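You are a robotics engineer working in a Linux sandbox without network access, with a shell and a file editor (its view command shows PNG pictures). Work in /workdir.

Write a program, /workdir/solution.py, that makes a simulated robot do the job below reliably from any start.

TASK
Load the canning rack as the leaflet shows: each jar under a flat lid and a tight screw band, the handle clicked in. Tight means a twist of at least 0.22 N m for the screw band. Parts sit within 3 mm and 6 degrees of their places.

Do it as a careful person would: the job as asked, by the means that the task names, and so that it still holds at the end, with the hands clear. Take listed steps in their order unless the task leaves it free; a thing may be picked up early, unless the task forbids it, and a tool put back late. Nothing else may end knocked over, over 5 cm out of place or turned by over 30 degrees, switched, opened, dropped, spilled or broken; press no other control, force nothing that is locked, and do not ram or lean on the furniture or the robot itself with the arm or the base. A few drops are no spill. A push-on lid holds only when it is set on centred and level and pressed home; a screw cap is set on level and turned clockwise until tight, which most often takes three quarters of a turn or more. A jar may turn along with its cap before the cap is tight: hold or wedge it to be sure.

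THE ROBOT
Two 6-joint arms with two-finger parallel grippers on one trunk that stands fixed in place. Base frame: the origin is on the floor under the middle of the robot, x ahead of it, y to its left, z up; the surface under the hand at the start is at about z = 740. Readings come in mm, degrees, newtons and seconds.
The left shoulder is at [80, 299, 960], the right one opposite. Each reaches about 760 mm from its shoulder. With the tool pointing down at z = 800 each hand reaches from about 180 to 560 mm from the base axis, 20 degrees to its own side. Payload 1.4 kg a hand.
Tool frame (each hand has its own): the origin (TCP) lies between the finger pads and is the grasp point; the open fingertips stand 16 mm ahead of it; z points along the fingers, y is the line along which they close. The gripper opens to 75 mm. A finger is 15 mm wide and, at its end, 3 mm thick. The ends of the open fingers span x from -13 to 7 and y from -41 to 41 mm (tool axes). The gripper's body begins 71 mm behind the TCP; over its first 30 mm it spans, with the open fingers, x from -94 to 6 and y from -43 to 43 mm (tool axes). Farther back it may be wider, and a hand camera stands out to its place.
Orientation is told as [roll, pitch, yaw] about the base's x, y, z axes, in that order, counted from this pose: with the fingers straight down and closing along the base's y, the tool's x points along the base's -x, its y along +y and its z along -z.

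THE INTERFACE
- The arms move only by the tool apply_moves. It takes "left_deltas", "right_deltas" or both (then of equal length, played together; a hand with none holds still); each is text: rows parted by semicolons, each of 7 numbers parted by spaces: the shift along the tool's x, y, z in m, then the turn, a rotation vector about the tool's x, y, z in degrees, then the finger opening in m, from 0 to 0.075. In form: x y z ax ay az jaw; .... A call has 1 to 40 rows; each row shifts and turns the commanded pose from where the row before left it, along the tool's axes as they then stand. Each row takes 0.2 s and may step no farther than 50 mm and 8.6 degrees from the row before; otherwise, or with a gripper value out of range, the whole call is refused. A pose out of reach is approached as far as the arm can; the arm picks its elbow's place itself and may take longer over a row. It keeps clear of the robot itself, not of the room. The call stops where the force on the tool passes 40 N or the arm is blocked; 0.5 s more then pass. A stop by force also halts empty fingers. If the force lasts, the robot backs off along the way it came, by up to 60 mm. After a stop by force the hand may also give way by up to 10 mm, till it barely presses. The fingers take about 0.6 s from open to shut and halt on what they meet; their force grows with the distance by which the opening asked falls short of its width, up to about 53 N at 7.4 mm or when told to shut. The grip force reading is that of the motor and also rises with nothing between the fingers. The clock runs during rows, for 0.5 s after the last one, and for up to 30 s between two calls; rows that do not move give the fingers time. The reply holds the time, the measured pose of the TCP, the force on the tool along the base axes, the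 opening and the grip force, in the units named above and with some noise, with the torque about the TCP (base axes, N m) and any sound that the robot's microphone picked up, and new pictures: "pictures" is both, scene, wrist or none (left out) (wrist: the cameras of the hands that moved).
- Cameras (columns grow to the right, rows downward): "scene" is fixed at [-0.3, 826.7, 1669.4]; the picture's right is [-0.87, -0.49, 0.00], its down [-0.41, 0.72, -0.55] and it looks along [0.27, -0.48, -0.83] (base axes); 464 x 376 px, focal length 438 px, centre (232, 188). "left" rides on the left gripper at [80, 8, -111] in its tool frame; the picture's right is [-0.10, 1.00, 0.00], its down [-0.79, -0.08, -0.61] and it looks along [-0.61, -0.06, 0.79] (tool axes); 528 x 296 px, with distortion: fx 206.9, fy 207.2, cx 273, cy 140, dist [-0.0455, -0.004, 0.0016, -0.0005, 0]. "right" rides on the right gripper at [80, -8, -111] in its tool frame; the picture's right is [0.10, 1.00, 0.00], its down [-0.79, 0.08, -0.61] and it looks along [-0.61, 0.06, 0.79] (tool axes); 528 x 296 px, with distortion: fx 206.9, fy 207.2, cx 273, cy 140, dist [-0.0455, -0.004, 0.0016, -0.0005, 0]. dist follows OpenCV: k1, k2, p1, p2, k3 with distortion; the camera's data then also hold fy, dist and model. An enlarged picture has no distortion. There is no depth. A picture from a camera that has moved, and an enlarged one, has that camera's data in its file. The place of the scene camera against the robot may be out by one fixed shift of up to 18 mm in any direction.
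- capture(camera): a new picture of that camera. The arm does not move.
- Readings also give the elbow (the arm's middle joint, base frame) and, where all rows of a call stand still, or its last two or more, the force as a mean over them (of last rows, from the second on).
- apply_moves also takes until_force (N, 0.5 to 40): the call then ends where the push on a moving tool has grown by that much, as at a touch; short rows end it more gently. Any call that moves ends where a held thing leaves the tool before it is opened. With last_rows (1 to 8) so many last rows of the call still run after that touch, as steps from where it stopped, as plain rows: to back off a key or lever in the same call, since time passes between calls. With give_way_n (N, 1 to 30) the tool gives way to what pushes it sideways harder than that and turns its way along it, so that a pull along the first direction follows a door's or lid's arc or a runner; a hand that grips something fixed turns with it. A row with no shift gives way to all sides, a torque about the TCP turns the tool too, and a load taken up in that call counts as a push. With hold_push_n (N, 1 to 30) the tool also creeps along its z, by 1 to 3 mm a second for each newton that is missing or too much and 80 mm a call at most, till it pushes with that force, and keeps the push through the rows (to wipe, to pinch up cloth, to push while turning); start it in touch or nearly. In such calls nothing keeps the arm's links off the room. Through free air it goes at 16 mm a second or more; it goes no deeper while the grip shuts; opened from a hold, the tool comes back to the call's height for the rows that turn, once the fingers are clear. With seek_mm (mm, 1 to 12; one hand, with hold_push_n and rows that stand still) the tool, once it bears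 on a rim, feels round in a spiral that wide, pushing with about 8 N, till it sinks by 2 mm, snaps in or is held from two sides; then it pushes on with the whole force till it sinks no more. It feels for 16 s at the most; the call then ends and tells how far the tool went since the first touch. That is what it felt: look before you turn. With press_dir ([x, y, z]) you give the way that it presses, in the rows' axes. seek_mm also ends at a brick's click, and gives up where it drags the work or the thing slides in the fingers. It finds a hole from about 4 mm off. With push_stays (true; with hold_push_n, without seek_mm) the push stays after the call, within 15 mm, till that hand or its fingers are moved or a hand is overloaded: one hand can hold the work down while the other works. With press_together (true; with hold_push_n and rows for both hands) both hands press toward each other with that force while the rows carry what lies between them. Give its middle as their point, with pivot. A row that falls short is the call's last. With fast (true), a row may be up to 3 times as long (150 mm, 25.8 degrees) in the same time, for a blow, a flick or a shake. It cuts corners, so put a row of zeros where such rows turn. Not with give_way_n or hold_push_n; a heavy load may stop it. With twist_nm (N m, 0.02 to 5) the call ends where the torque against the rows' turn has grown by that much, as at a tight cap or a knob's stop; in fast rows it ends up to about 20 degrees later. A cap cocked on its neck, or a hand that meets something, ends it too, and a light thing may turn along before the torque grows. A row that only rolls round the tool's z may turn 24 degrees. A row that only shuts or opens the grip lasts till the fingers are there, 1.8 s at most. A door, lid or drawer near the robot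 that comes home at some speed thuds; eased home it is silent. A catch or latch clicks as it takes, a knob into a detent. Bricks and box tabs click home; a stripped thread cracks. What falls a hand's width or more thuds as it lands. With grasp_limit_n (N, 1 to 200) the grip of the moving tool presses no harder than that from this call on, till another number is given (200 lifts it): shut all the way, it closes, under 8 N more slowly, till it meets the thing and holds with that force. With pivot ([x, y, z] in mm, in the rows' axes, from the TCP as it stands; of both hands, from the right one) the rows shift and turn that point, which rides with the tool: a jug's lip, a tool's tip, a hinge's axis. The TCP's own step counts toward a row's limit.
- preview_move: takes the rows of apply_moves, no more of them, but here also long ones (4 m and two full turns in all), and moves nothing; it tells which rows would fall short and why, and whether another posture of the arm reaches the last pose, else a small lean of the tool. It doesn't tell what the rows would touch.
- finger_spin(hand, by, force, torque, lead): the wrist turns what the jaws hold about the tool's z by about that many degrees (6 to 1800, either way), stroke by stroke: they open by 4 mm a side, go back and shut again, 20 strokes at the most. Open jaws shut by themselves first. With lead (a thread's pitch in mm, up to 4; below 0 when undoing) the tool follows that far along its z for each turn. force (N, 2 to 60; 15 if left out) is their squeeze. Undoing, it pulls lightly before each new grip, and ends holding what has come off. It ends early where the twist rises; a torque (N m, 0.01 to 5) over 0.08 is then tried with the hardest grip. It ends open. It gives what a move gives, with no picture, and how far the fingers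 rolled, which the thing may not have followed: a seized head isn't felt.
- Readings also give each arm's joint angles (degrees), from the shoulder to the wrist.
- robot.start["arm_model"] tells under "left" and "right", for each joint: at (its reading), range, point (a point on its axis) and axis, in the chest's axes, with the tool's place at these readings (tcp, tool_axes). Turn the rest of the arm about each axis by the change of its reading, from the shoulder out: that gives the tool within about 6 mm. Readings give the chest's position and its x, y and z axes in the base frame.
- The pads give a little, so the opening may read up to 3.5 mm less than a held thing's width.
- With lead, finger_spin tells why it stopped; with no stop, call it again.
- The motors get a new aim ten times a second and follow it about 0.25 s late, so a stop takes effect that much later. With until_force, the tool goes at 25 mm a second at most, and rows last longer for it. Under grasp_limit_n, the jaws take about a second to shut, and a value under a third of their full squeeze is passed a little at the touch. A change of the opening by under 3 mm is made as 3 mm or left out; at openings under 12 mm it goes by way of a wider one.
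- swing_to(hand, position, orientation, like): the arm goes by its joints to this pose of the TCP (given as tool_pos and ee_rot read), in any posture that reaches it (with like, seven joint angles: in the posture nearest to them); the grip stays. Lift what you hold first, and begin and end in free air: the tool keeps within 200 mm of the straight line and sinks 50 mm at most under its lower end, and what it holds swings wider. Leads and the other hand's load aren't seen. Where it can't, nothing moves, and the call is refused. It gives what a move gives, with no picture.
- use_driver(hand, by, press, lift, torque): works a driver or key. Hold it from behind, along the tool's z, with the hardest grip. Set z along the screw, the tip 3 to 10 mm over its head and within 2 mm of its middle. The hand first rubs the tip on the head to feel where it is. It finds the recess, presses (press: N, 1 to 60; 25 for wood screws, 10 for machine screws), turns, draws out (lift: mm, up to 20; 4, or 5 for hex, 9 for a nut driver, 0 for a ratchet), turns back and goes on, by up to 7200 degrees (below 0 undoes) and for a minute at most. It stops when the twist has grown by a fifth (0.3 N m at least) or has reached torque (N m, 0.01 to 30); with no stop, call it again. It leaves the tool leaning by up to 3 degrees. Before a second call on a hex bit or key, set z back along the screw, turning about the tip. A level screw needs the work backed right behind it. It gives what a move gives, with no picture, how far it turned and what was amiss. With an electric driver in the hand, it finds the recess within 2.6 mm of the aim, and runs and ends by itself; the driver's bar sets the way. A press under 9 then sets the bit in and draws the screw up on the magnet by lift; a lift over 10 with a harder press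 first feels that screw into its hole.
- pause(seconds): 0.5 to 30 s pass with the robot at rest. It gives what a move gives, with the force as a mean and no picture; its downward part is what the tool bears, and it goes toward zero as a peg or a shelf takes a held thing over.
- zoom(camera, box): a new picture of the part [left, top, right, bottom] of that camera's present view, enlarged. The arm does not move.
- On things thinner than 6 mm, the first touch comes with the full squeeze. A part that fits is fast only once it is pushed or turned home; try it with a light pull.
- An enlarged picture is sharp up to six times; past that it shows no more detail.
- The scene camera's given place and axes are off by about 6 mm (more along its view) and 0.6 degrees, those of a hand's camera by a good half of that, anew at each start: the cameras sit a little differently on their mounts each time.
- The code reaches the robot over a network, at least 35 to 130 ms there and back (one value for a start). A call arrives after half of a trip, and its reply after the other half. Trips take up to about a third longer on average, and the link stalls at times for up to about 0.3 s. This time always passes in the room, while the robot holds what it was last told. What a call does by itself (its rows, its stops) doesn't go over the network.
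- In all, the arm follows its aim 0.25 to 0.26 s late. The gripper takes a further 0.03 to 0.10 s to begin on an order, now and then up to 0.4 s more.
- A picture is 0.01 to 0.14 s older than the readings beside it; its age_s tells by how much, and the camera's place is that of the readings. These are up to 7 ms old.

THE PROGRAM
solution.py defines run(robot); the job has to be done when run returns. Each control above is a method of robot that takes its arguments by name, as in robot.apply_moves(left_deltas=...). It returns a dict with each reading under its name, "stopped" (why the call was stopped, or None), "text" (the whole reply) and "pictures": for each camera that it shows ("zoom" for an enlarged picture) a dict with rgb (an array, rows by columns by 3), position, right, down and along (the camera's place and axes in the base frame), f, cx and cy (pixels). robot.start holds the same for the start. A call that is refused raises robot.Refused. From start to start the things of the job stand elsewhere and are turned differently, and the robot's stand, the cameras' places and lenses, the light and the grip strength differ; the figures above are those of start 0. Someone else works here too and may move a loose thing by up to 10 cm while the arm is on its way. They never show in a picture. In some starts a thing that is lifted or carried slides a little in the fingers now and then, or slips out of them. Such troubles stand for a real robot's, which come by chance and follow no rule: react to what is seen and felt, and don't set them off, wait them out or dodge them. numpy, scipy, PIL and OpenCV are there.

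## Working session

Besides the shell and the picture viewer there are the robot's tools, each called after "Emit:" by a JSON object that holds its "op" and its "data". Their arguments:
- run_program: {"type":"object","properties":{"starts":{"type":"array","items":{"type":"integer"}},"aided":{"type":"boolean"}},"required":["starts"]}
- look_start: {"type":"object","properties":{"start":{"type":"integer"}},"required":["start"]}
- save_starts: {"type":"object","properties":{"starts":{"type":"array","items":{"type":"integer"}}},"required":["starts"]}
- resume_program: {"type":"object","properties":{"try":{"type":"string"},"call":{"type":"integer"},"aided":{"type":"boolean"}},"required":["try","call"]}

Start 0 reads:
clock: 0.0
left_tool_pos: [335.2, 281.6, 1004.1]
left_ee_rot: [-0.4, -0.3, -0.2]
left_force: [-0.3, 1.1, -0.2]
left_torque: [0.02, 0.0, -0.02]
left_grip_width: 75.0
left_gripper_force: 0.0
left_joint angles: [3.2, 10.3, 0.0, 87.8, 81.6, 89.7, 3.0]
left_elbow: [127.0, 296.0, 1220.0]
right_tool_pos: [267.1, -38.4, 989.3]
right_ee_rot: [0.6, 0.5, 0.8]
right_force: [0.3, 0.7, 0.2]
right_torque: [0.0, -0.02, -0.02]
right_grip_width: 75.0
right_gripper_force: 0.0
right_joint angles: [45.9, 20.3, 0.0, 78.5, 81.2, 89.3, 45.2]
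right_elbow: [137.9, -219.9, 1208.0]
chest position: [-0.0, -0.0, 960.1]
chest axes: [[1.0, 0.0, 0.0], [0.0, 1.0, 0.0], [0.0, 0.0, 1.0]]
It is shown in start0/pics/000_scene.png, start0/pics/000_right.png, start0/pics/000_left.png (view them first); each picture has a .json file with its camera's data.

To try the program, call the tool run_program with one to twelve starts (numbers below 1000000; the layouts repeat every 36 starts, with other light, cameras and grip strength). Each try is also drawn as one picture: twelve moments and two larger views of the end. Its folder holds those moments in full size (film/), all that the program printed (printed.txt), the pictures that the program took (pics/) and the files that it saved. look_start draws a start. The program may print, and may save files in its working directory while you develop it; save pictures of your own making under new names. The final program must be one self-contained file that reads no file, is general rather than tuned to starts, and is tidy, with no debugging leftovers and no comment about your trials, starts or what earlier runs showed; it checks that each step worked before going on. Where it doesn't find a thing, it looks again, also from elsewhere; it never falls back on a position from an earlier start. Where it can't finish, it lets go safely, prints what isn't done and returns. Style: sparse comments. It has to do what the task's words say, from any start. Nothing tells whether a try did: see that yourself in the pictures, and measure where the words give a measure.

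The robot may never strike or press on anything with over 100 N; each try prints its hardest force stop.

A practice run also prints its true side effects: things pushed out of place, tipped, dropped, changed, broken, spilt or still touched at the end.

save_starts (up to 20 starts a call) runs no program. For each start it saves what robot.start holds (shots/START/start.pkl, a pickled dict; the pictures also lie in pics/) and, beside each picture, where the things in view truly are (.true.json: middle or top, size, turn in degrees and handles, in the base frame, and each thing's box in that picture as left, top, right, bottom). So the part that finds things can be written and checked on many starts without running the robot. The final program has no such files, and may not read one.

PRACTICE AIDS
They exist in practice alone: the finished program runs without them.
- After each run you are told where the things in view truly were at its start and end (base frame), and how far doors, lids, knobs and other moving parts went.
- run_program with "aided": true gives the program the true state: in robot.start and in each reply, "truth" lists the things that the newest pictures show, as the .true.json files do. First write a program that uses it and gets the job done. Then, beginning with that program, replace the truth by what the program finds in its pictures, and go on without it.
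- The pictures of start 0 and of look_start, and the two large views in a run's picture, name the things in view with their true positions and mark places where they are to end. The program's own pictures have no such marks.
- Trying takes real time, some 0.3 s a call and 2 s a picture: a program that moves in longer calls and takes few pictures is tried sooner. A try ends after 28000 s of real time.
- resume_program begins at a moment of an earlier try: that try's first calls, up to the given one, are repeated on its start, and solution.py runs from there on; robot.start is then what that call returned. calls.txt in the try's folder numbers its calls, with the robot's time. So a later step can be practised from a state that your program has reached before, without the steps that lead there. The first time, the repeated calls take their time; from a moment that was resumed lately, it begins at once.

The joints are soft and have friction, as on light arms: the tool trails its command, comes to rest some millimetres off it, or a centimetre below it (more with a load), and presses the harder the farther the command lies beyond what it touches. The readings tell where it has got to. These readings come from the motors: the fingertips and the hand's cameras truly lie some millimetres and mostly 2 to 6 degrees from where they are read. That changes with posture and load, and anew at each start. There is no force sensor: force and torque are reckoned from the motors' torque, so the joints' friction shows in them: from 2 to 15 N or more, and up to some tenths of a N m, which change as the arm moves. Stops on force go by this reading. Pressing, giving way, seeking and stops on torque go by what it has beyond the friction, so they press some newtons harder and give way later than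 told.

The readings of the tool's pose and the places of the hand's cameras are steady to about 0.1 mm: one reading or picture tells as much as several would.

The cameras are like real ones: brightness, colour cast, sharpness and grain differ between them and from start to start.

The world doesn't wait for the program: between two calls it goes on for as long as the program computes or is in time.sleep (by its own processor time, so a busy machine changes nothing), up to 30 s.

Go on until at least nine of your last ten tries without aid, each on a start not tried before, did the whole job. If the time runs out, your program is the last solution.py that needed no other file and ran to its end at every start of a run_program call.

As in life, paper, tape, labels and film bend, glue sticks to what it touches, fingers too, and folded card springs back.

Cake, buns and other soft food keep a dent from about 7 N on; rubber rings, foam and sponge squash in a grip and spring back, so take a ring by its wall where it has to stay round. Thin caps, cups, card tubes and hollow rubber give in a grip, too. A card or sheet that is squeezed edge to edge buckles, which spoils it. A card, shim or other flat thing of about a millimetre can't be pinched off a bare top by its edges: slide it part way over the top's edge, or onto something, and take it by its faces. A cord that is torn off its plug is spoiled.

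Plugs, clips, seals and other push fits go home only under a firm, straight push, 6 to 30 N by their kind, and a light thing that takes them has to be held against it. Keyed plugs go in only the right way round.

```bash
cd /workdir; ls -laR . | head -50; cat start0/pics/*.json; python3 -c "import numpy, scipy, cv2, PIL; print(numpy.__version__, scipy.__version__, cv2.__version__, PIL.__version__)"; nproc; free -g; python3 --version
```

```text
.:
total 16
drwxr-xr-x  4 agent agent 4096 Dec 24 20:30 .
drwxr-xr-x 22 root  root  4096 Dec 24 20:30 ..
drwxr-xr-x  2 agent agent 4096 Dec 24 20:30 pics
drwxr-xr-x  3 agent agent 4096 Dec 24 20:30 start0

./pics:
total 8
drwxr-xr-x 2 agent agent 4096 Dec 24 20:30 .
drwxr-xr-x 4 agent agent 4096 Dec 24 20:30 ..

./start0:
total 12
drwxr-xr-x 3 agent agent 4096 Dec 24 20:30 .
drwxr-xr-x 4 agent agent 4096 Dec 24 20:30 ..
drwxr-xr-x 2 agent agent 4096 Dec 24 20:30 pics

./start0/pics:
total 840
drwxr-xr-x 2 agent agent   4096 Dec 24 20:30 .
drwxr-xr-x 3 agent agent   4096 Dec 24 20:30 ..
-rw-r--r-- 1 agent agent    277 Jan  1  1970 000_left.json
-rw-r--r-- 1 agent agent 250843 Jan  1  1970 000_left.png
-rw-r--r-- 1 agent agent    273 Jan  1  1970 000_right.json
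-rw-r--r-- 1 agent agent 264908 Jan  1  1970 000_right.png
-rw-r--r-- 1 agent agent    194 Jan  1  1970 000_scene.json
-rw-r--r-- 1 agent agent 315695 Jan  1  1970 000_scene.png
{"position": [254.8, 289.9, 1114.1], "right": [0.1002, 0.9949, -0.0049], "down": [0.7825, -0.0758, 0.6179], "along": [0.6145, -0.0657, -0.7862], "f": 206.9, "cx": 273.0, "cy": 140.0, "fy": 207.2, "dist": [-0.0455, -0.004, 0.0016, -0.0005, 0], "model": "radial", "age_s": 0.019}{"position": [188.5, -48.4, 1101.2], "right": [-0.112, 0.9936, 0.0112], "down": [0.7909, 0.0823, 0.6065], "along": [0.6017, 0.0767, -0.795], "f": 206.9, "cx": 273.0, "cy": 140.0, "fy": 207.2, "dist": [-0.0455, -0.004, 0.0016, -0.0005, 0], "model": "radial", "age_s": 0.016}{"position": [-0.3, 826.7, 1669.4], "right": [-0.8693, -0.4944, 0.0], "down": [-0.4123, 0.725, -0.5517], "along": [0.2727, -0.4796, -0.834], "f": 437.5, "cx": 232.0, "cy": 188.0, "age_s": 0.031}2.3.5 1.16.1 4.12.0 12.3.0
2
               total        used        free      shared  buff/cache   available
Mem:               3           0           3           0           0           3
Swap:              0           0           0
Python 3.13.15
```

View /workdir/start0/pics/000_scene.png

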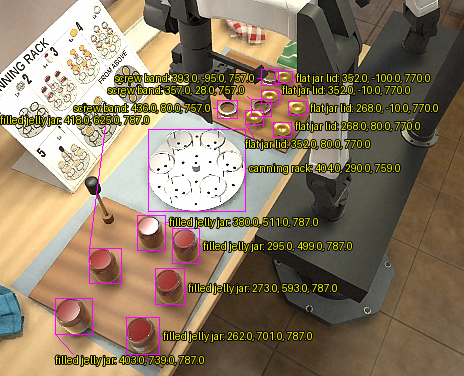

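View /workdir/start0/pics/000_right.png

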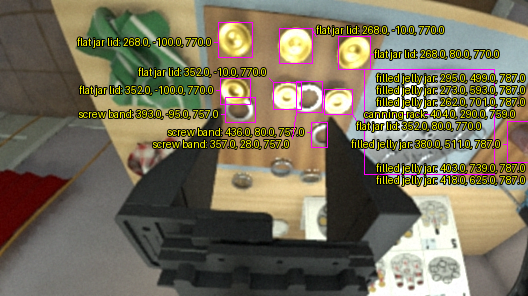

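View /workdir/start0/pics/000_left.png

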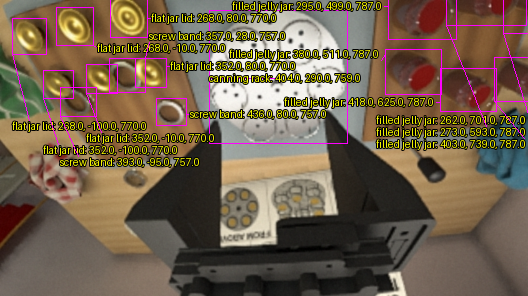

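Emit:
{"op": "save_starts", "data": {"starts": [0,1,2,3,4,5,6,7,8,9,10,11,12,13,14,15,16,17,18,19]}}

```text
shots/0: start.pkl, pics/000_scene.true.json, pics/000_right.true.json, pics/000_left.true.json
shots/1: start.pkl, pics/000_scene.true.json, pics/000_right.true.json, pics/000_left.true.json
shots/2: start.pkl, pics/000_scene.true.json, pics/000_right.true.json, pics/000_left.true.json
shots/3: start.pkl, pics/000_scene.true.json, pics/000_right.true.json, pics/000_left.true.json
shots/4: start.pkl, pics/000_scene.true.json, pics/000_right.true.json, pics/000_left.true.json
shots/5: start.pkl, pics/000_scene.true.json, pics/000_right.true.json, pics/000_left.true.json
shots/6: start.pkl, pics/000_scene.true.json, pics/000_right.true.json, pics/000_left.true.json
shots/7: start.pkl, pics/000_scene.true.json, pics/000_right.true.json, pics/000_left.true.json
shots/8: start.pkl, pics/000_scene.true.json, pics/000_right.true.json, pics/000_left.true.json
shots/9: start.pkl, pics/000_scene.true.json, pics/000_right.true.json, pics/000_left.true.json
shots/10: start.pkl, pics/000_scene.true.json, pics/000_right.true.json, pics/000_left.true.json
shots/11: start.pkl, pics/000_scene.true.json, pics/000_right.true.json, pics/000_left.true.json
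shots/12: start.pkl, pics/000_scene.true.json, pics/000_right.true.json, pics/000_left.true.json
shots/13: start.pkl, pics/000_scene.true.json, pics/000_right.true.json, pics/000_left.true.json
shots/14: start.pkl, pics/000_scene.true.json, pics/000_right.true.json, pics/000_left.true.json
shots/15: start.pkl, pics/000_scene.true.json, pics/000_right.true.json, pics/000_left.true.json
shots/16: start.pkl, pics/000_scene.true.json, pics/000_right.true.json, pics/000_left.true.json
shots/17: start.pkl, pics/000_scene.true.json, pics/000_right.true.json, pics/000_left.true.json
shots/18: start.pkl, pics/000_scene.true.json, pics/000_right.true.json, pics/000_left.true.json
shots/19: start.pkl, pics/000_scene.true.json, pics/000_right.true.json, pics/000_left.true.json
```

Emit:
{"op": "look_start", "data": {"start": 1}}

```text
clock: 0.0
left_tool_pos: [280.4, 180.8, 1023.7]
left_ee_rot: [-0.7, 0.0, -0.4]
left_force: [0.8, -0.4, -0.1]
left_torque: [0.0, 0.02, 0.0]
left_grip_width: 75.0
left_gripper_force: 0.1
left_joint angles: [23.9, 4.4, 0.0, 90.1, 85.3, 89.3, 23.5]
left_elbow: [97.0, 284.0, 1223.1]
right_tool_pos: [320.5, -92.8, 961.4]
right_ee_rot: [0.0, -0.6, 0.6]
right_force: [0.1, 0.4, -1.0]
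right_torque: [-0.02, -0.03, -0.03]
right_grip_width: 75.0
right_gripper_force: 0.1
right_joint angles: [34.5, 20.9, 0.0, 83.9, 74.7, 90.4, 33.8]
right_elbow: [153.8, -234.9, 1207.0]
chest position: [-0.0, 0.0, 959.9]
chest axes: [[1.0, -0.0004, 0.0], [0.0004, 1.0, 0.0], [0.0, 0.0, 1.0]]
pictures: runs/002_start1/pics/000_scene.png, runs/002_start1/pics/000_right.png, runs/002_start1/pics/000_left.png
```

```bash
cd /workdir; ls shots/0 shots/0/pics; cat shots/0/pics/000_scene.true.json; echo; python3 -c "
import pickle
s=pickle.load(open('shots/0/start.pkl','rb'))
for k,v in s.items():
    if k=='pictures':
        for c,p in v.items(): print(c,{a:(b if a!='rgb' else b.shape) for a,b in p.items()})
    else: print(k,repr(v))
"
```

```text
shots/0:
pics
start.pkl

shots/0/pics:
000_left.json
000_left.png
000_left.true.json
000_right.json
000_right.png
000_right.true.json
000_scene.json
000_scene.png
000_scene.true.json
{"time_s": 0.0, "things": [{"name": "canning rack", "centre": [404.0, 290.0, 759.0], "size": [246.0, 246.0, 38.0], "yaw": -88.0, "tilt": 0, "foot_top_z": [740.0, 778.0], "box": [148, 129, 245, 211]}, {"name": "filled jelly jar", "centre": [262.0, 701.0, 787.0], "size": [56.0, 56.0, 74.0], "yaw": 49.0, "tilt": 0, "foot_top_z": [750.0, 824.0], "box": [126, 317, 159, 354]}, {"name": "flat jar lid", "centre": [268.0, 80.0, 770.0], "size": [49.0, 49.0, 5.0], "yaw": 180.0, "tilt": 0, "foot_top_z": [768.0, 772.0], "box": [273, 122, 291, 136]}, {"name": "filled jelly jar", "centre": [273.0, 593.0, 787.0], "size": [56.0, 56.0, 74.0], "yaw": -125.0, "tilt": 0, "foot_top_z": [750.0, 824.0], "box": [155, 268, 184, 304]}, {"name": "flat jar lid", "centre": [268.0, -10.0, 770.0], "size": [49.0, 49.0, 5.0], "yaw": 180.0, "tilt": 0, "foot_top_z": [768.0, 772.0], "box":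 [288, 101, 306, 114]}, {"name": "filled jelly jar", "centre": [295.0, 499.0, 787.0], "size": [56.0, 56.0, 74.0], "yaw": -10.0, "tilt": 0, "foot_top_z": [750.0, 824.0], "box": [172, 228, 199, 263]}, {"name": "flat jar lid", "centre": [268.0, -100.0, 770.0], "size": [49.0, 49.0, 5.0], "yaw": 180.0, "tilt": 0, "foot_top_z": [768.0, 772.0]}, {"name": "filled jelly jar", "centre": [403.0, 739.0, 787.0], "size": [56.0, 56.0, 74.0], "yaw": 65.0, "tilt": 0, "foot_top_z": [750.0, 824.0], "box": [55, 298, 92, 334]}, {"name": "flat jar lid", "centre": [352.0, 80.0, 770.0], "size": [49.0, 49.0, 5.0], "yaw": 180.0, "tilt": 0, "foot_top_z": [768.0, 772.0], "box": [245, 110, 263, 124]}, {"name": "filled jelly jar", "centre": [418.0, 625.0, 787.0], "size": [56.0, 56.0, 74.0], "yaw": -91.0, "tilt": 0, "foot_top_z": [750.0, 824.0], "box": [89, 248, 121, 283]}, {"name": "flat jar lid", "centre": [352.0, -10.0, 770.0], "size": [49.0, 49.0, 5.0], "yaw": 180.0, "tilt": 0, "foot_top_z": [768.0, 772.0], "box": [261, 90, 278, 103]}, {"name": "filled jelly jar", "centre": [380.0, 511.0, 787.0], "size": [56.0, 56.0, 74.0], "yaw": 75.0, "tilt": 0, "foot_top_z": [750.0, 824.0], "box": [137, 215, 165, 250]}, {"name": "flat jar lid", "centre": [352.0, -100.0, 770.0], "size": [49.0, 49.0, 5.0], "yaw": 180.0, "tilt": 0, "foot_top_z": [768.0, 772.0], "box": [275, 71, 292, 83]}, {"name": "screw band", "centre": [436.0, 80.0, 757.0], "size": [55.0, 54.0, 14.0], "yaw": -180.0, "tilt": 0, "foot_top_z": [750.0, 764.0], "box": [217, 100, 237, 118]}, {"name": "screw band", "centre": [357.0, 28.0, 757.0], "size": [55.0, 54.0, 14.0], "yaw": 122.0, "tilt": 0, "foot_top_z": [750.0, 764.0], "box": [251, 99, 271, 116]}, {"name": "screw band", "centre": [393.0, -95.0, 757.0], "size": [55.0, 54.0, 14.0], "yaw": -131.0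, "tilt": 0, "foot_top_z": [750.0, 764.0], "box": [261, 69, 278, 85]}]}
stopped None
text 'clock: 0.0\nleft_tool_pos: [335.2, 281.6, 1004.1]\nleft_ee_rot: [-0.4, -0.3, -0.2]\nleft_force: [-0.3, 1.1, -0.2]\nleft_torque: [0.02, 0.0, -0.02]\nleft_grip_width: 75.0\nleft_gripper_force: 0.0\nleft_joint angles: [3.2, 10.3, 0.0, 87.8, 81.6, 89.7, 3.0]\nleft_elbow: [127.0, 296.0, 1220.0]\nright_tool_pos: [267.1, -38.4, 989.3]\nright_ee_rot: [0.6, 0.5, 0.8]\nright_force: [0.3, 0.7, 0.2]\nright_torque: [0.0, -0.02, -0.02]\nright_grip_width: 75.0\nright_gripper_force: 0.0\nright_joint angles: [45.9, 20.3, 0.0, 78.5, 81.2, 89.3, 45.2]\nright_elbow: [137.9, -219.9, 1208.0]\nchest position: [-0.0, -0.0, 960.1]\nchest axes: [[1.0, 0.0, 0.0], [0.0, 1.0, 0.0], [0.0, 0.0, 1.0]]'
clock 0.0
left_tool_pos [335.2, 281.6, 1004.1]
left_ee_rot [-0.4, -0.3, -0.2]
left_force [-0.3, 1.1, -0.2]
left_torque [0.02, 0.0, -0.02]
left_grip_width 75.0
left_gripper_force 0.0
left_joint angles [3.2, 10.3, 0.0, 87.8, 81.6, 89.7, 3.0]
left_elbow [127.0, 296.0, 1220.0]
right_tool_pos [267.1, -38.4, 989.3]
right_ee_rot [0.6, 0.5, 0.8]
right_force [0.3, 0.7, 0.2]
right_torque [0.0, -0.02, -0.02]
right_grip_width 75.0
right_gripper_force 0.0
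right_joint angles [45.9, 20.3, 0.0, 78.5, 81.2, 89.3, 45.2]
right_elbow [137.9, -219.9, 1208.0]
chest position [-0.0, -0.0, 960.1]
chest axes [[1.0, 0.0, 0.0], [0.0, 1.0, 0.0], [0.0, 0.0, 1.0]]
scene {'position': array([-3.0000e-01,  8.2670e+02,  1.6694e+03]), 'right': array([-0.8693, -0.4944,  0.    ]), 'down': array([-0.4123,  0.725 , -0.5517]), 'along': array([ 0.2727, -0.4796, -0.834 ]), 'f': 437.5, 'cx': 232.0, 'cy': 188.0, 'age_s': 0.031, 'rgb': (376, 464, 3)}
right {'position': array([ 188.5,  -48.4, 1101.2]), 'right': array([-0.112 ,  0.9936,  0.0112]), 'down': array([0.7909, 0.0823, 0.6065]), 'along': array([ 0.6017,  0.0767, -0.795 ]), 'f': 206.9, 'cx': 273.0, 'cy': 140.0, 'fy': 207.2, 'dist': array([-0.0455, -0.004 ,  0.0016, -0.0005,  0.    ]), 'model': 'radial', 'age_s': 0.016, 'rgb': (296, 528, 3)}
left {'position': array([ 254.8,  289.9, 1114.1]), 'right': array([ 0.1002,  0.9949, -0.0049]), 'down': array([ 0.7825, -0.0758,  0.6179]), 'along': array([ 0.6145, -0.0657, -0.7862]), 'f': 206.9, 'cx': 273.0, 'cy': 140.0, 'fy': 207.2, 'dist': array([-0.0455, -0.004 ,  0.0016, -0.0005,  0.    ]), 'model': 'radial', 'age_s': 0.019, 'rgb': (296, 528, 3)}
arm_model {'left': {'at': [3.17, 10.31, 0.0, 87.75, 81.57, 89.66, 2.96], 'range': [[-148.0, 173.0], [-88.0, 118.0], [0.0, 0.0], [2.0, 175.0], [-88.0, 88.0], [2.0, 178.0], [-118.0, 118.0]], 'point': [[60.0, 300.0, -40.9], [80.0, 298.9, 0.0], [80.0, 298.9, 0.0], [127.2, 296.3, 259.7], [377.8, 282.4, 284.8], [417.7, 280.2, 211.0], [378.5, 282.1, 175.5]], 'axis': [[0.0, 0.0, -1.0], [0.0553, 0.9985, 0.0], [0.0, 0.0, 0.0], [0.0553, 0.9985, 0.0], [0.0553, 0.9985, 0.0], [0.9985, -0.0553, 0.0064], [-0.006, 0.0063, 1.0]], 'slides': [False, False, False, False, False, False, False], 'tcp': [335.2, 281.5, 44.2], 'tool_axes':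 [[-1.0, 0.0038, -0.006], [0.0038, 1.0, -0.0063], [0.006, -0.0063, -1.0]]}, 'right': {'at': [45.92, 20.28, 0.0, 78.52, 81.15, 89.25, 45.15], 'range': [[-148.0, 173.0], [-88.0, 118.0], [0.0, 0.0], [2.0, 175.0], [-88.0, 88.0], [2.0, 178.0], [-118.0, 118.0]], 'point': [[60.0, -300.0, -40.9], [73.9, -285.6, 0.0], [73.9, -285.6, 0.0], [137.6, -219.9, 247.6], [312.4, -39.4, 269.4], [339.9, -11.0, 195.5], [312.1, -39.0, 160.1]], 'axis': [[0.0, 0.0, 1.0], [-0.7184, 0.6957, 0.0], [0.0, 0.0, 0.0], [-0.7184, 0.6957, 0.0], [-0.7184, 0.6957, 0.0], [-0.6957, -0.7184, -0.0008], [-0.0088, 0.0096, -0.9999]], 'slides': [False, False, False, False, False, False, False], 'tcp': [267.0, -38.3, 29.5], 'tool_axes': [[-0.9999, -0.0134, 0.0087], [-0.0133, 0.9999, 0.0098], [-0.0088, 0.0096, -0.9999]]}}
```

View /workdir/runs/002_start1/pics/000_scene.png

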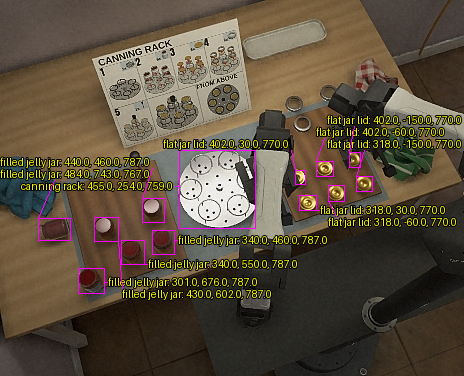

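```bash
cd /workdir; mkdir -p dev; cat > dev/sheet.py <<'E'
import pickle,sys,numpy as np,cv2
from PIL import Image
def sheet(ims,cols,out,s=1):
    h=max(i.shape[0] for i in ims); w=max(i.shape[1] for i in ims)
    rows=(len(ims)+cols-1)//cols
    S=np.zeros((rows*h,cols*w,3),np.uint8)
    for k,i in enumerate(ims): S[k//cols*h:k//cols*h+i.shape[0],k%cols*w:k%cols*w+i.shape[1]]=i
    if s!=1: S=cv2.resize(S,None,fx=s,fy=s,interpolation=cv2.INTER_CUBIC if s>1 else cv2.INTER_AREA)
    Image.fromarray(S).save(out)
if __name__=='__main__':
    a,b=int(sys.argv[1]),int(sys.argv[2])
    ims=[]
    for n in range(a,b):
        s=pickle.load(open(f'shots/{n}/start.pkl','rb'))
        im=s['pictures']['scene']['rgb'].copy()
        cv2.putText(im,str(n),(5,20),0,0.7,(255,255,0),2)
        ims.append(im)
    sheet(ims,4,'dev/sheet.png')
E
python3 dev/sheet.py 0 12
python3 - <<'E'
import json,pickle
for n in range(20):
    th={}
    for c in ['scene','left','right']:
        for t in json.load(open(f'/workdir/shots/{n}/pics/000_{c}.true.json'))['things']:
            th[(t['name'],tuple(t['centre']))]=t
    s=pickle.load(open(f'/workdir/shots/{n}/start.pkl','rb'))
    p=s['pictures']['scene']
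    print('==',n,p['position'],p['f'],p['rgb'].shape,s['pictures']['left']['rgb'].shape,s['pictures']['left']['f'])
    names=sorted(set(k[0] for k in th))
    for nm in names:
        print('  ',nm,[ (tuple(int(x) for x in k[1]),t['tilt']) if t['tilt'] else tuple(int(x) for x in k[1]) for k,t in th.items() if k[0]==nm], set(tuple(t['size']) for k,t in th.items() if k[0]==nm), [t['yaw'] for k,t in th.items() if k[0]==nm and 'rack' in nm])
E
```

```text
== 0 [-3.0000e-01  8.2670e+02  1.6694e+03] 437.5 (376, 464, 3) (296, 528, 3) 206.9
   canning rack [(404, 290, 759)] {(246.0, 246.0, 38.0)} [-88.0]
   filled jelly jar [(262, 701, 787), (273, 593, 787), (295, 499, 787), (403, 739, 787), (418, 625, 787), (380, 511, 787)] {(56.0, 56.0, 74.0)} []
   flat jar lid [(268, 80, 770), (268, -10, 770), (268, -100, 770), (352, 80, 770), (352, -10, 770), (352, -100, 770)] {(49.0, 49.0, 5.0)} []
   screw band [(436, 80, 757), (357, 28, 757), (393, -95, 757)] {(55.0, 54.0, 14.0)} []
== 1 [-101.7  431.6 2184.3] 513.1 (376, 464, 3) (296, 528, 3) 206.9
   canning rack [(455, 254, 759)] {(246.0, 246.0, 38.0)} [-99.0]
   filled jelly jar [(301, 676, 787), (340, 550, 787), (340, 460, 787), ((484, 743, 767), 90), (430, 602, 787), (440, 460, 787)] {(56.0, 56.0, 74.0)} []
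   flat jar lid [(318, 30, 770), (318, -60, 770), (318, -150, 770), (402, 30, 770), (402, -60, 770), (402, -150, 770)] {(49.0, 49.0, 5.0)} []
   screw band [(609, 38, 757), (500, 51, 757), (488, -166, 757)] {(55.0, 54.0, 14.0)} []
== 2 [  -70.1 -1002.7  1947.9] 516.5 (376, 464, 3) (296, 528, 3) 206.9
   canning rack [(579, 256, 759)] {(246.0, 246.0, 38.0)} [96.0]
   filled jelly jar [(380, 559, 787), (509, 549, 787), (383, 461, 787), (559, 662, 787), (454, 639, 787), (520, 446, 787)] {(56.0, 56.0, 74.0)} []
   flat jar lid [(368, 30, 770), (368, -60, 770), (368, -150, 770), (452, 30, 770), (452, -60, 770), (452, -150, 770)] {(49.0, 49.0, 5.0)} []
   screw band [(412, 36, 757), (516, -29, 757), (407, -143, 757)] {(55.0, 54.0, 14.0)} []
== 3 [  22.7 -742.5 1711.3] 516.5 (376, 464, 3) (296, 528, 3) 206.9
   canning rack [(413, 254, 759)] {(246.0, 246.0, 38.0)} [89.0]
   filled jelly jar [(242, 687, 787), (230, 567, 787), (306, 448, 787), (458, 651, 787), (360, 552, 787), (392, 461, 787)] {(56.0, 56.0, 74.0)} []
   flat jar lid [(218, 30, 770), (218, -60, 770), (218, -150, 770), (302, 30, 770), (302, -60, 770), (302, -150, 770)] {(49.0, 49.0, 5.0)} []
   screw band [(350, 27, 757), (386, -60, 757), (403, -137, 757)] {(55.0, 54.0, 14.0)} []
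== 4 [-196.3 -661.  1710.3] 516.5 (376, 464, 3) (296, 528, 3) 206.9
   canning rack [(415, 196, 759)] {(246.0, 246.0, 38.0)} [-81.0]
   filled jelly jar [((315, 696, 767), 90), (349, 505, 787), (349, 396, 787), (481, 610, 787), (449, 506, 787), (450, 416, 787)] {(56.0, 56.0, 74.0)} []
   flat jar lid [(318, -20, 770), (318, -110, 770), (318, -200, 770), (402, -20, 770), (402, -110, 770), (402, -200, 770)] {(49.0, 49.0, 5.0)} []
   screw band [(490, -2, 757), (456, -94, 757), (471, -205, 757)] {(55.0, 54.0, 14.0)} []
== 5 [  49.1 -735.7 1796.9] 516.5 (376, 464, 3) (296, 528, 3) 206.9
   canning rack [(461, 199, 759)] {(246.0, 246.0, 38.0)} [-88.0]
   filled jelly jar [(250, 624, 787), (277, 516, 787), (288, 422, 787), (371, 639, 787), (371, 560, 787), (431, 396, 787)] {(56.0, 56.0, 74.0)} []
   flat jar lid [(263, -25, 770), (262, -115, 770), (261, -205, 770), (347, -26, 770), (346, -116, 770), (345, -206, 770)] {(49.0, 49.0, 5.0)} []
   screw band [(428, 12, 757), (261, -153, 757), (404, -92, 757)] {(55.0, 54.0, 14.0)} []
== 6 [ 339.9 -789.3 1766.7] 516.5 (376, 464, 3) (296, 528, 3) 206.9
   canning rack [(476, 185, 759)] {(246.0, 246.0, 38.0)} [-98.0]
   filled jelly jar [(298, 604, 787), (331, 497, 787), (300, 394, 787), (471, 621, 787), (431, 493, 787), (427, 403, 787)] {(56.0, 56.0, 74.0)} []
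   flat jar lid [(318, -20, 770), (318, -110, 770), (318, -200, 770), (402, -20, 770), (402, -110, 770), (402, -200, 770)] {(49.0, 49.0, 5.0)} []
   screw band [(550, -11, 757), (443, -114, 757), (486, -200, 757)] {(55.0, 54.0, 14.0)} []
== 7 [ 185.8   48.6 1916.6] 365.2 (376, 464, 3) (296, 528, 3) 206.9
   canning rack [(531, 248, 759)] {(246.0, 246.0, 38.0)} [7.0]
   filled jelly jar [(340, 646, 787), (354, 547, 787), (578, 674, 787), (440, 683, 787), (394, 451, 787), (484, 537, 787)] {(56.0, 56.0, 74.0)} []
   flat jar lid [(368, 30, 770), (368, -60, 770), (368, -150, 770), (452, 30, 770), (452, -60, 770), (452, -150, 770)] {(49.0, 49.0, 5.0)} []
   screw band [(546, 13, 757), (551, -107, 757), (458, -98, 757)] {(55.0, 54.0, 14.0)} []
== 8 [-238.2 -392.6 1497.8] 428.0 (376, 464, 3) (296, 528, 3) 206.9
   canning rack [(479, 287, 759)] {(246.0, 246.0, 38.0)} [90.0]
   filled jelly jar [(369, 701, 787), (355, 585, 787), (353, 487, 787), (574, 696, 787), (545, 592, 787), (448, 533, 787)] {(56.0, 56.0, 74.0)} []
   flat jar lid [(348, 73, 770), (348, -17, 770), (349, -107, 770), (432, 73, 770), (432, -17, 770), (433, -107, 770)] {(49.0, 49.0, 5.0)} []
   screw band [(531, -101, 757), (516, -16, 757), (387, -23, 757)] {(55.0, 54.0, 14.0)} []
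== 9 [  38.  -841.7 2165.1] 516.5 (376, 464, 3) (296, 528, 3) 206.9
   canning rack [(435, 257, 759)] {(246.0, 246.0, 38.0)} [88.0]
   filled jelly jar [(362, 687, 787), (324, 588, 787), (327, 456, 787), (514, 659, 787), (506, 549, 787), (440, 460, 787)] {(56.0, 56.0, 74.0)} []
   flat jar lid [(312, 36, 770), (306, -54, 770), (301, -144, 770), (396, 30, 770), (390, -60, 770), (384, -149, 770)] {(49.0, 49.0, 5.0)} []
   screw band [(480, 25, 757), (474, -65, 757), (342, -145, 757)] {(55.0, 54.0, 14.0)} []
== 10 [-116.5 -806.8 2216.8] 516.5 (376, 464, 3) (296, 528, 3) 206.9
   canning rack [(452, 184, 759)] {(246.0, 246.0, 38.0)} [7.0]
   filled jelly jar [(247, 592, 787), (464, 596, 787), (282, 399, 787), ((377, 686, 767), 90), (412, 500, 787), (382, 401, 787)] {(56.0, 56.0, 74.0)} []
   flat jar lid [(268, -20, 770), (268, -110, 770), (268, -200, 770), (352, -20, 770), (352, -110, 770), (352, -200, 770)] {(49.0, 49.0, 5.0)} []
   screw band [(410, -12, 757), (436, -110, 757), (436, -200, 757)] {(55.0, 54.0, 14.0)} []
== 11 [ 153.4  458.6 1842.7] 378.8 (376, 464, 3) (296, 528, 3) 206.9
   canning rack [(397, 315, 759)] {(246.0, 246.0, 38.0)} [-87.0]
   filled jelly jar [(258, 728, 787), (247, 607, 787), (300, 512, 787), (426, 707, 787), (395, 607, 787), (399, 517, 787)] {(56.0, 56.0, 74.0)} []
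   flat jar lid [(271, 91, 770), (268, 1, 770), (266, -89, 770), (355, 89, 770), (352, -1, 770), (350, -91, 770)] {(49.0, 49.0, 5.0)} []
   screw band [(439, 87, 757), (398, -10, 757), (434, -93, 757)] {(55.0, 54.0, 14.0)} []
== 12 [  32.5   18.6 1470.9] 195.9 (376, 464, 3) (296, 528, 3) 206.9
   canning rack [(470, 189, 759)] {(246.0, 246.0, 38.0)} [-168.0]
   filled jelly jar [(394, 623, 787), (393, 499, 787), (398, 410, 787), (487, 595, 787), (520, 507, 787), (498, 416, 787)] {(56.0, 56.0, 74.0)} []
   flat jar lid [(368, -20, 770), (368, -110, 770), (368, -200, 770), (452, -20, 770), (452, -110, 770), (452, -200, 770)] {(49.0, 49.0, 5.0)} []
   screw band [(509, -7, 757), (612, -3, 757), (517, -169, 757)] {(55.0, 54.0, 14.0)} []
== 13 [   5.4  568.8 2098.2] 498.0 (376, 464, 3) (296, 528, 3) 206.9
   canning rack [(343, 194, 759)] {(246.0, 246.0, 38.0)} [165.0]
   filled jelly jar [(261, 614, 787), (263, 503, 787), (306, 413, 787), (369, 593, 787), (403, 507, 787), (406, 417, 787)] {(56.0, 56.0, 74.0)} []
   flat jar lid [(268, -20, 770), (268, -110, 770), (268, -200, 770), (352, -20, 770), (352, -110, 770), (352, -200, 770)] {(49.0, 49.0, 5.0)} []
   screw band [(276, -154, 757), (411, -132, 757), (401, -18, 757)] {(55.0, 54.0, 14.0)} []
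== 14 [-104.5 -217.9 1646.1] 417.7 (376, 464, 3) (296, 528, 3) 206.9
   canning rack [(382, 178, 759)] {(246.0, 246.0, 38.0)} [-93.0]
   filled jelly jar [(288, 614, 787), (278, 508, 787), (243, 395, 787), (391, 641, 787), (433, 527, 787), (344, 411, 787)] {(56.0, 56.0, 74.0)} []
   flat jar lid [(268, -20, 770), (268, -110, 770), (268, -200, 770), (352, -20, 770), (352, -110, 770), (352, -200, 770)] {(49.0, 49.0, 5.0)} []
   screw band [(436, -20, 757), (436, -110, 757), (400, -187, 757)] {(55.0, 54.0, 14.0)} []
== 15 [ -463.4 -1466.2  2117.3] 516.5 (376, 464, 3) (296, 528, 3) 206.9
   canning rack [(458, 197, 759)] {(246.0, 246.0, 38.0)} [6.0]
   filled jelly jar [(269, 611, 787), (260, 507, 787), (287, 396, 787), (408, 590, 787), (408, 500, 787), (407, 410, 787)] {(56.0, 56.0, 74.0)} []
   flat jar lid [(268, -20, 770), (268, -110, 770), (268, -200, 770), (352, -20, 770), (352, -110, 770), (352, -200, 770)] {(49.0, 49.0, 5.0)} []
   screw band [(459, -6, 757), (403, -110, 757), (406, -220, 757)] {(55.0, 54.0, 14.0)} []
== 16 [ 325.7  552.9 1809.5] 315.2 (376, 464, 3) (296, 528, 3) 206.9
   canning rack [(515, 195, 759)] {(246.0, 246.0, 38.0)} [-90.0]
   filled jelly jar [((365, 681, 768), 90), (348, 552, 787), (386, 395, 787), (505, 613, 787), (481, 483, 787), (476, 393, 787)] {(56.0, 56.0, 74.0)} []
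   flat jar lid [(368, -20, 770), (368, -110, 770), (368, -200, 770), (452, -20, 770), (452, -110, 770), (452, -200, 770)] {(49.0, 49.0, 5.0)} []
   screw band [(540, -86, 757), (448, -154, 757), (456, 22, 757)] {(55.0, 54.0, 14.0)} []
== 17 [  19.3   29.  1462.9] 222.7 (376, 464, 3) (296, 528, 3) 206.9
   canning rack [(385, 292, 759)] {(246.0, 246.0, 38.0)} [-79.0]
   filled jelly jar [(290, 690, 787), (290, 600, 787), (298, 491, 787), (377, 723, 787), (451, 577, 787), (410, 486, 787)] {(56.0, 56.0, 74.0)} []
   flat jar lid [(244, 80, 770), (244, -10, 770), (244, -100, 770), (328, 80, 770), (328, -10, 770), (328, -100, 770)] {(49.0, 49.0, 5.0)} []
   screw band [(403, 99, 757), (375, -95, 757), (255, -54, 757)] {(55.0, 54.0, 14.0)} []
== 18 [   78.7 -1012.1  2042.7] 516.5 (376, 464, 3) (296, 528, 3) 206.9
   canning rack [(532, 245, 759)] {(246.0, 246.0, 38.0)} [6.0]
   filled jelly jar [(404, 686, 787), (356, 574, 787), (348, 448, 787), ((557, 740, 768), 90), (490, 550, 787), (536, 452, 787)] {(56.0, 56.0, 74.0)} []
   flat jar lid [(371, 41, 770), (366, -49, 770), (362, -139, 770), (454, 37, 770), (450, -53, 770), (446, -143, 770)] {(49.0, 49.0, 5.0)} []
   screw band [(502, 65, 757), (529, -37, 757), (416, 34, 757)] {(55.0, 54.0, 14.0)} []
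== 19 [-121.9  392.5 2116.8] 516.5 (376, 464, 3) (296, 528, 3) 206.9
   canning rack [(415, 295, 759)] {(246.0, 246.0, 38.0)} [-90.0]
   filled jelly jar [(310, 721, 787), (299, 600, 787), (317, 509, 787), (402, 704, 787), (426, 589, 787), (417, 499, 787)] {(56.0, 56.0, 74.0)} []
   flat jar lid [(268, 80, 770), (268, -10, 770), (268, -100, 770), (352, 80, 770), (352, -10, 770), (352, -100, 770)] {(49.0, 49.0, 5.0)} []
   screw band [(434, 118, 757), (343, 128, 757), (401, -102, 757)] {(55.0, 54.0, 14.0)} []
```

View /workdir/dev/sheet.png

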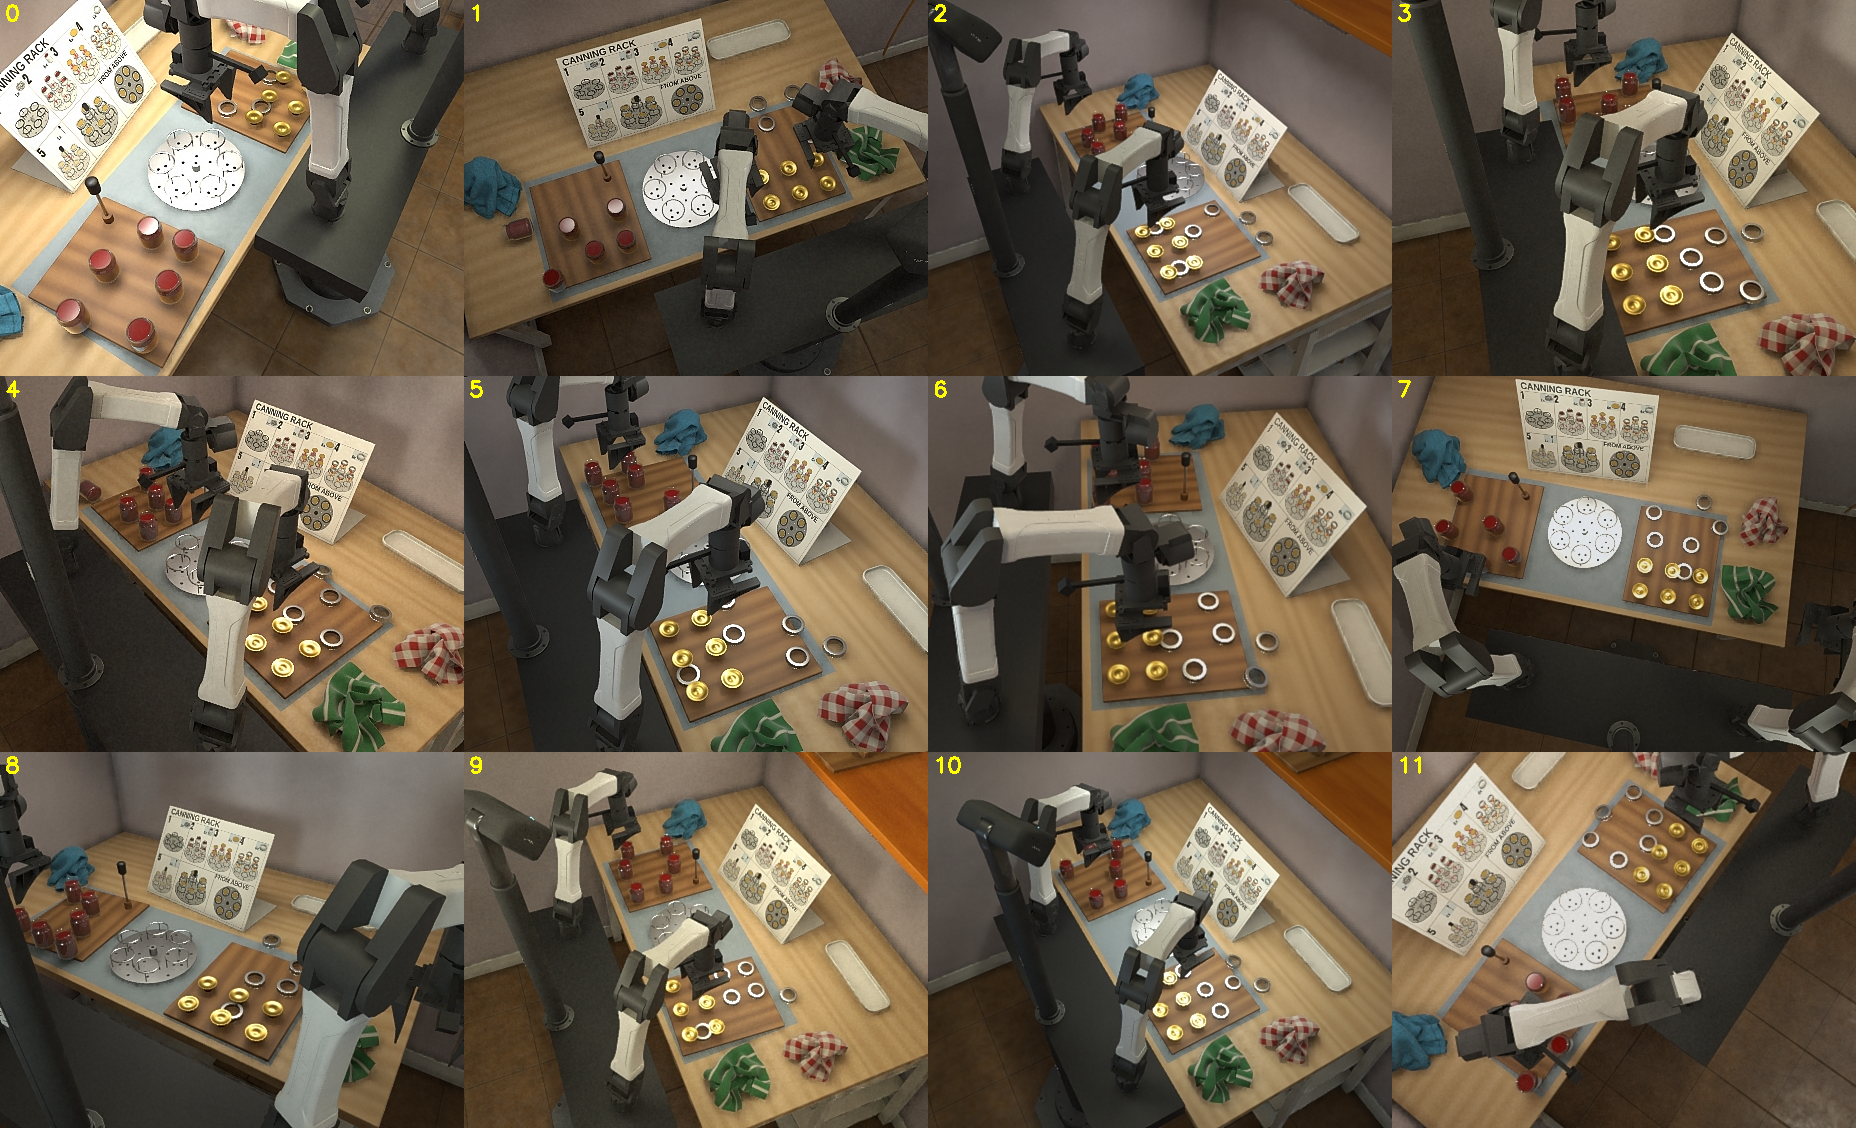

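```bash
cd /workdir; cat > solution.py <<'E'
import json
def run(robot):
    print(json.dumps(robot.start.get('truth'))[:3000])
    for b in [[90,15,250,150],[95,45,175,105],[165,25,245,95],[100,90,180,150],[165,75,245,135],[170,140,270,240],[110,130,170,190],[270,130,380,230],[270,80,380,160],[30,190,130,300]]:
        r=robot.zoom(camera='scene',box=b)
        print({k:(v if k!='rgb' else v.shape) for k,v in r['pictures']['zoom'].items()}, r['clock'] if 'clock' in r else None)
    print(r['text'])
    print(r.keys())
E
```

```text
(no output)
```

Emit:
{"op": "run_program", "data": {"starts": [1], "aided": true}}

```text
start 1: the program ran to its end; ended at 1 s after 10 calls; force stops 0; side effects: none; picture: runs/003_start1/film.png
truly, at the start (base frame, mm): canning rack middle [455.0, 254.0, 759.0], turned -99.0 degrees; filled jelly jar middle [301.0, 676.0, 787.0], turned 50.0 degrees; flat jar lid middle [318.0, 30.0, 770.0], turned 180.0 degrees; filled jelly jar middle [340.0, 550.0, 787.0], turned -130.0 degrees; flat jar lid middle [318.0, -60.0, 770.0], turned 180.0 degrees; filled jelly jar middle [340.0, 460.0, 787.0], turned -80.0 degrees; flat jar lid middle [318.0, -150.0, 770.0], turned 180.0 degrees; filled jelly jar middle [484.0, 743.0, 767.0], turned 178.0 degrees; flat jar lid middle [402.0, 30.0, 770.0], turned 180.0 degrees; filled jelly jar middle [430.0, 602.0, 787.0], turned 75.0 degrees; flat jar lid middle [402.0, -60.0, 770.0], turned 180.0 degrees; filled jelly jar middle [440.0, 460.0, 787.0], turned 70.0 degrees; flat jar lid middle [402.0, -150.0, 770.0], turned 180.0 degrees; screw band middle [609.0, 38.0, 757.0], turned 146.0 degrees; screw band middle [500.0, 51.0, 757.0], turned -27.0 degrees; screw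 band middle [488.0, -166.0, 757.0], turned -33.0 degrees
truly, at the end (base frame, mm): canning rack middle [455.0, 254.0, 759.0], turned -99.0 degrees; filled jelly jar middle [301.0, 676.0, 787.0], turned 50.0 degrees; flat jar lid middle [318.0, 30.0, 770.0], turned 180.0 degrees; filled jelly jar middle [340.0, 550.0, 787.0], turned -130.0 degrees; flat jar lid middle [318.0, -60.0, 770.0], turned 180.0 degrees; filled jelly jar middle [340.0, 460.0, 787.0], turned -80.0 degrees; flat jar lid middle [318.0, -150.0, 770.0], turned 180.0 degrees; filled jelly jar middle [484.0, 743.0, 767.0], turned 178.0 degrees; flat jar lid middle [402.0, 30.0, 770.0], turned 180.0 degrees; filled jelly jar middle [430.0, 602.0, 787.0], turned 75.0 degrees; flat jar lid middle [402.0, -60.0, 770.0], turned 180.0 degrees; filled jelly jar middle [440.0, 460.0, 787.0], turned 70.0 degrees; flat jar lid middle [402.0, -150.0, 770.0], turned 180.0 degrees; screw band middle [609.0, 38.0, 757.0], turned 146.0 degrees; screw band middle [500.0, 51.0, 757.0], turned -27.0 degrees; screw band middle [488.0, -166.0, 757.0], turned -33.0 degrees
sition': array([-101.7,  431.6, 2184.3]), 'right': array([-0.3332, -0.9428,  0.    ]), 'down': array([-0.8719,  0.3082, -0.3805]), 'along': array([ 0.3588, -0.1268, -0.9248]), 'f': 2976.3, 'cx': 794.6, 'cy': 843.4, 'age_s': 0.1, 'rgb': (376, 464, 3)} None
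{'position': array([-101.7,  431.6, 2184.3]), 'right': array([-0.3332, -0.9428,  0.    ]), 'down': array([-0.8719,  0.3082, -0.3805]), 'along': array([ 0.3588, -0.1268, -0.9248]), 'f': 2756.3, 'cx': 377.0, 'cy': 875.5, 'age_s': 0.099, 'rgb': (376, 464, 3)} None
{'position': array([-101.7,  431.6, 2184.3]), 'right': array([-0.3332, -0.9428,  0.    ]), 'down': array([-0.8719,  0.3082, -0.3805]), 'along': array([ 0.3588, -0.1268, -0.9248]), 'f': 2976.3, 'cx': 765.6, 'cy': 582.4, 'age_s': 0.099, 'rgb': (376, 464, 3)} None
{'position': array([-101.7,  431.6, 2184.3]), 'right': array([-0.3332, -0.9428,  0.    ]), 'down': array([-0.8719,  0.3082, -0.3805]), 'along': array([ 0.3588, -0.1268, -0.9248]), 'f': 2976.3, 'cx': 388.6, 'cy': 669.4, 'age_s': 0.098, 'rgb': (376, 464, 3)} None
{'position': array([-101.7,  431.6, 2184.3]), 'right': array([-0.3332, -0.9428,  0.    ]), 'down': array([-0.8719,  0.3082, -0.3805]), 'along': array([ 0.3588, -0.1268, -0.9248]), 'f': 1929.4, 'cx': 277.1, 'cy': 180.5, 'age_s': 0.098, 'rgb': (376, 464, 3)} None
{'position': array([-101.7,  431.6, 2184.3]), 'right': array([-0.3332, -0.9428,  0.    ]), 'down': array([-0.8719,  0.3082, -0.3805]), 'along': array([ 0.3588, -0.1268, -0.9248]), 'f': 3215.7, 'cx': 808.5, 'cy': 363.5, 'age_s': 0.098, 'rgb': (376, 464, 3)} None
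{'position': array([-101.7,  431.6, 2184.3]), 'right': array([-0.3332, -0.9428,  0.    ]), 'down': array([-0.8719,  0.3082, -0.3805]), 'along': array([ 0.3588, -0.1268, -0.9248]), 'f': 1929.4, 'cx': -117.7, 'cy': 218.1, 'age_s': 0.097, 'rgb': (376, 464, 3)} None
{'position': array([-101.7,  431.6, 2184.3]), 'right': array([-0.3332, -0.9428,  0.    ]), 'down': array([-0.8719,  0.3082, -0.3805]), 'along': array([ 0.3588, -0.1268, -0.9248]), 'f': 2164.5, 'cx': -160.3, 'cy': 474.8, 'age_s': 0.087, 'rgb': (376, 464, 3)} None
{'position': array([-101.7,  431.6, 2184.3]), 'right': array([-0.3332, -0.9428,  0.    ]), 'down': array([-0.8719,  0.3082, -0.3805]), 'along': array([ 0.3588, -0.1268, -0.9248]), 'f': 1754.0, 'cx': 751.6, 'cy': -6.8, 'age_s': 0.076, 'rgb': (376, 464, 3)} None
3.42 times; it has an f, cx and cy of its own
dict_keys(['stopped', 'text', '3.42 times; it has an f, cx and cy of its own', 'truth', 'pictures'])
```

```bash
cd /workdir; ls runs/003_start1 runs/003_start1/pics; cat runs/003_start1/calls.txt; cat > dev/rs.py <<'E'
import sys,glob,numpy as np
from PIL import Image
sys.path.insert(0,'/workdir/dev')
from sheet import sheet
# rs.py run cols scale idx...
run=glob.glob(f'/workdir/runs/{sys.argv[1]}_*')[0]
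fs=sorted(glob.glob(run+'/pics/*.png'))
fs=[f for f in fs if not f.split('/')[-1].startswith('000_')]
sel=[]
for a in sys.argv[4:]:
    if ':' in a:
        x,y=a.split(':'); sel+=fs[int(x) if x else None:int(y) if y else None]
    else: sel.append(fs[int(a)])
if not sel: sel=fs
print([s.split('/')[-1] for s in sel])
sheet([np.array(Image.open(f).convert('RGB')) for f in sel],int(sys.argv[2]),'/workdir/dev/sheet.png',float(sys.argv[3]))
E
python3 dev/rs.py 003 2 1.7 1:5
```

```text
runs/003_start1:
calls.txt
film
film.png
pics
printed.txt
solution.py

runs/003_start1/pics:
000_left.json
000_left.png
000_right.json
000_right.png
000_scene.json
000_scene.png
001_zoom.json
001_zoom.png
002_zoom.json
002_zoom.png
003_zoom.json
003_zoom.png
004_zoom.json
004_zoom.png
005_zoom.json
005_zoom.png
006_zoom.json
006_zoom.png
007_zoom.json
007_zoom.png
008_zoom.json
008_zoom.png
009_zoom.json
009_zoom.png
010_zoom.json
010_zoom.png
1 0.1 s zoom
2 0.2 s zoom
3 0.3 s zoom
4 0.4 s zoom
5 0.5 s zoom
6 0.6 s zoom
7 0.7 s zoom
8 0.8 s zoom
9 0.9 s zoom
10 0.9 s zoom
['002_zoom.png', '003_zoom.png', '004_zoom.png', '005_zoom.png']
```

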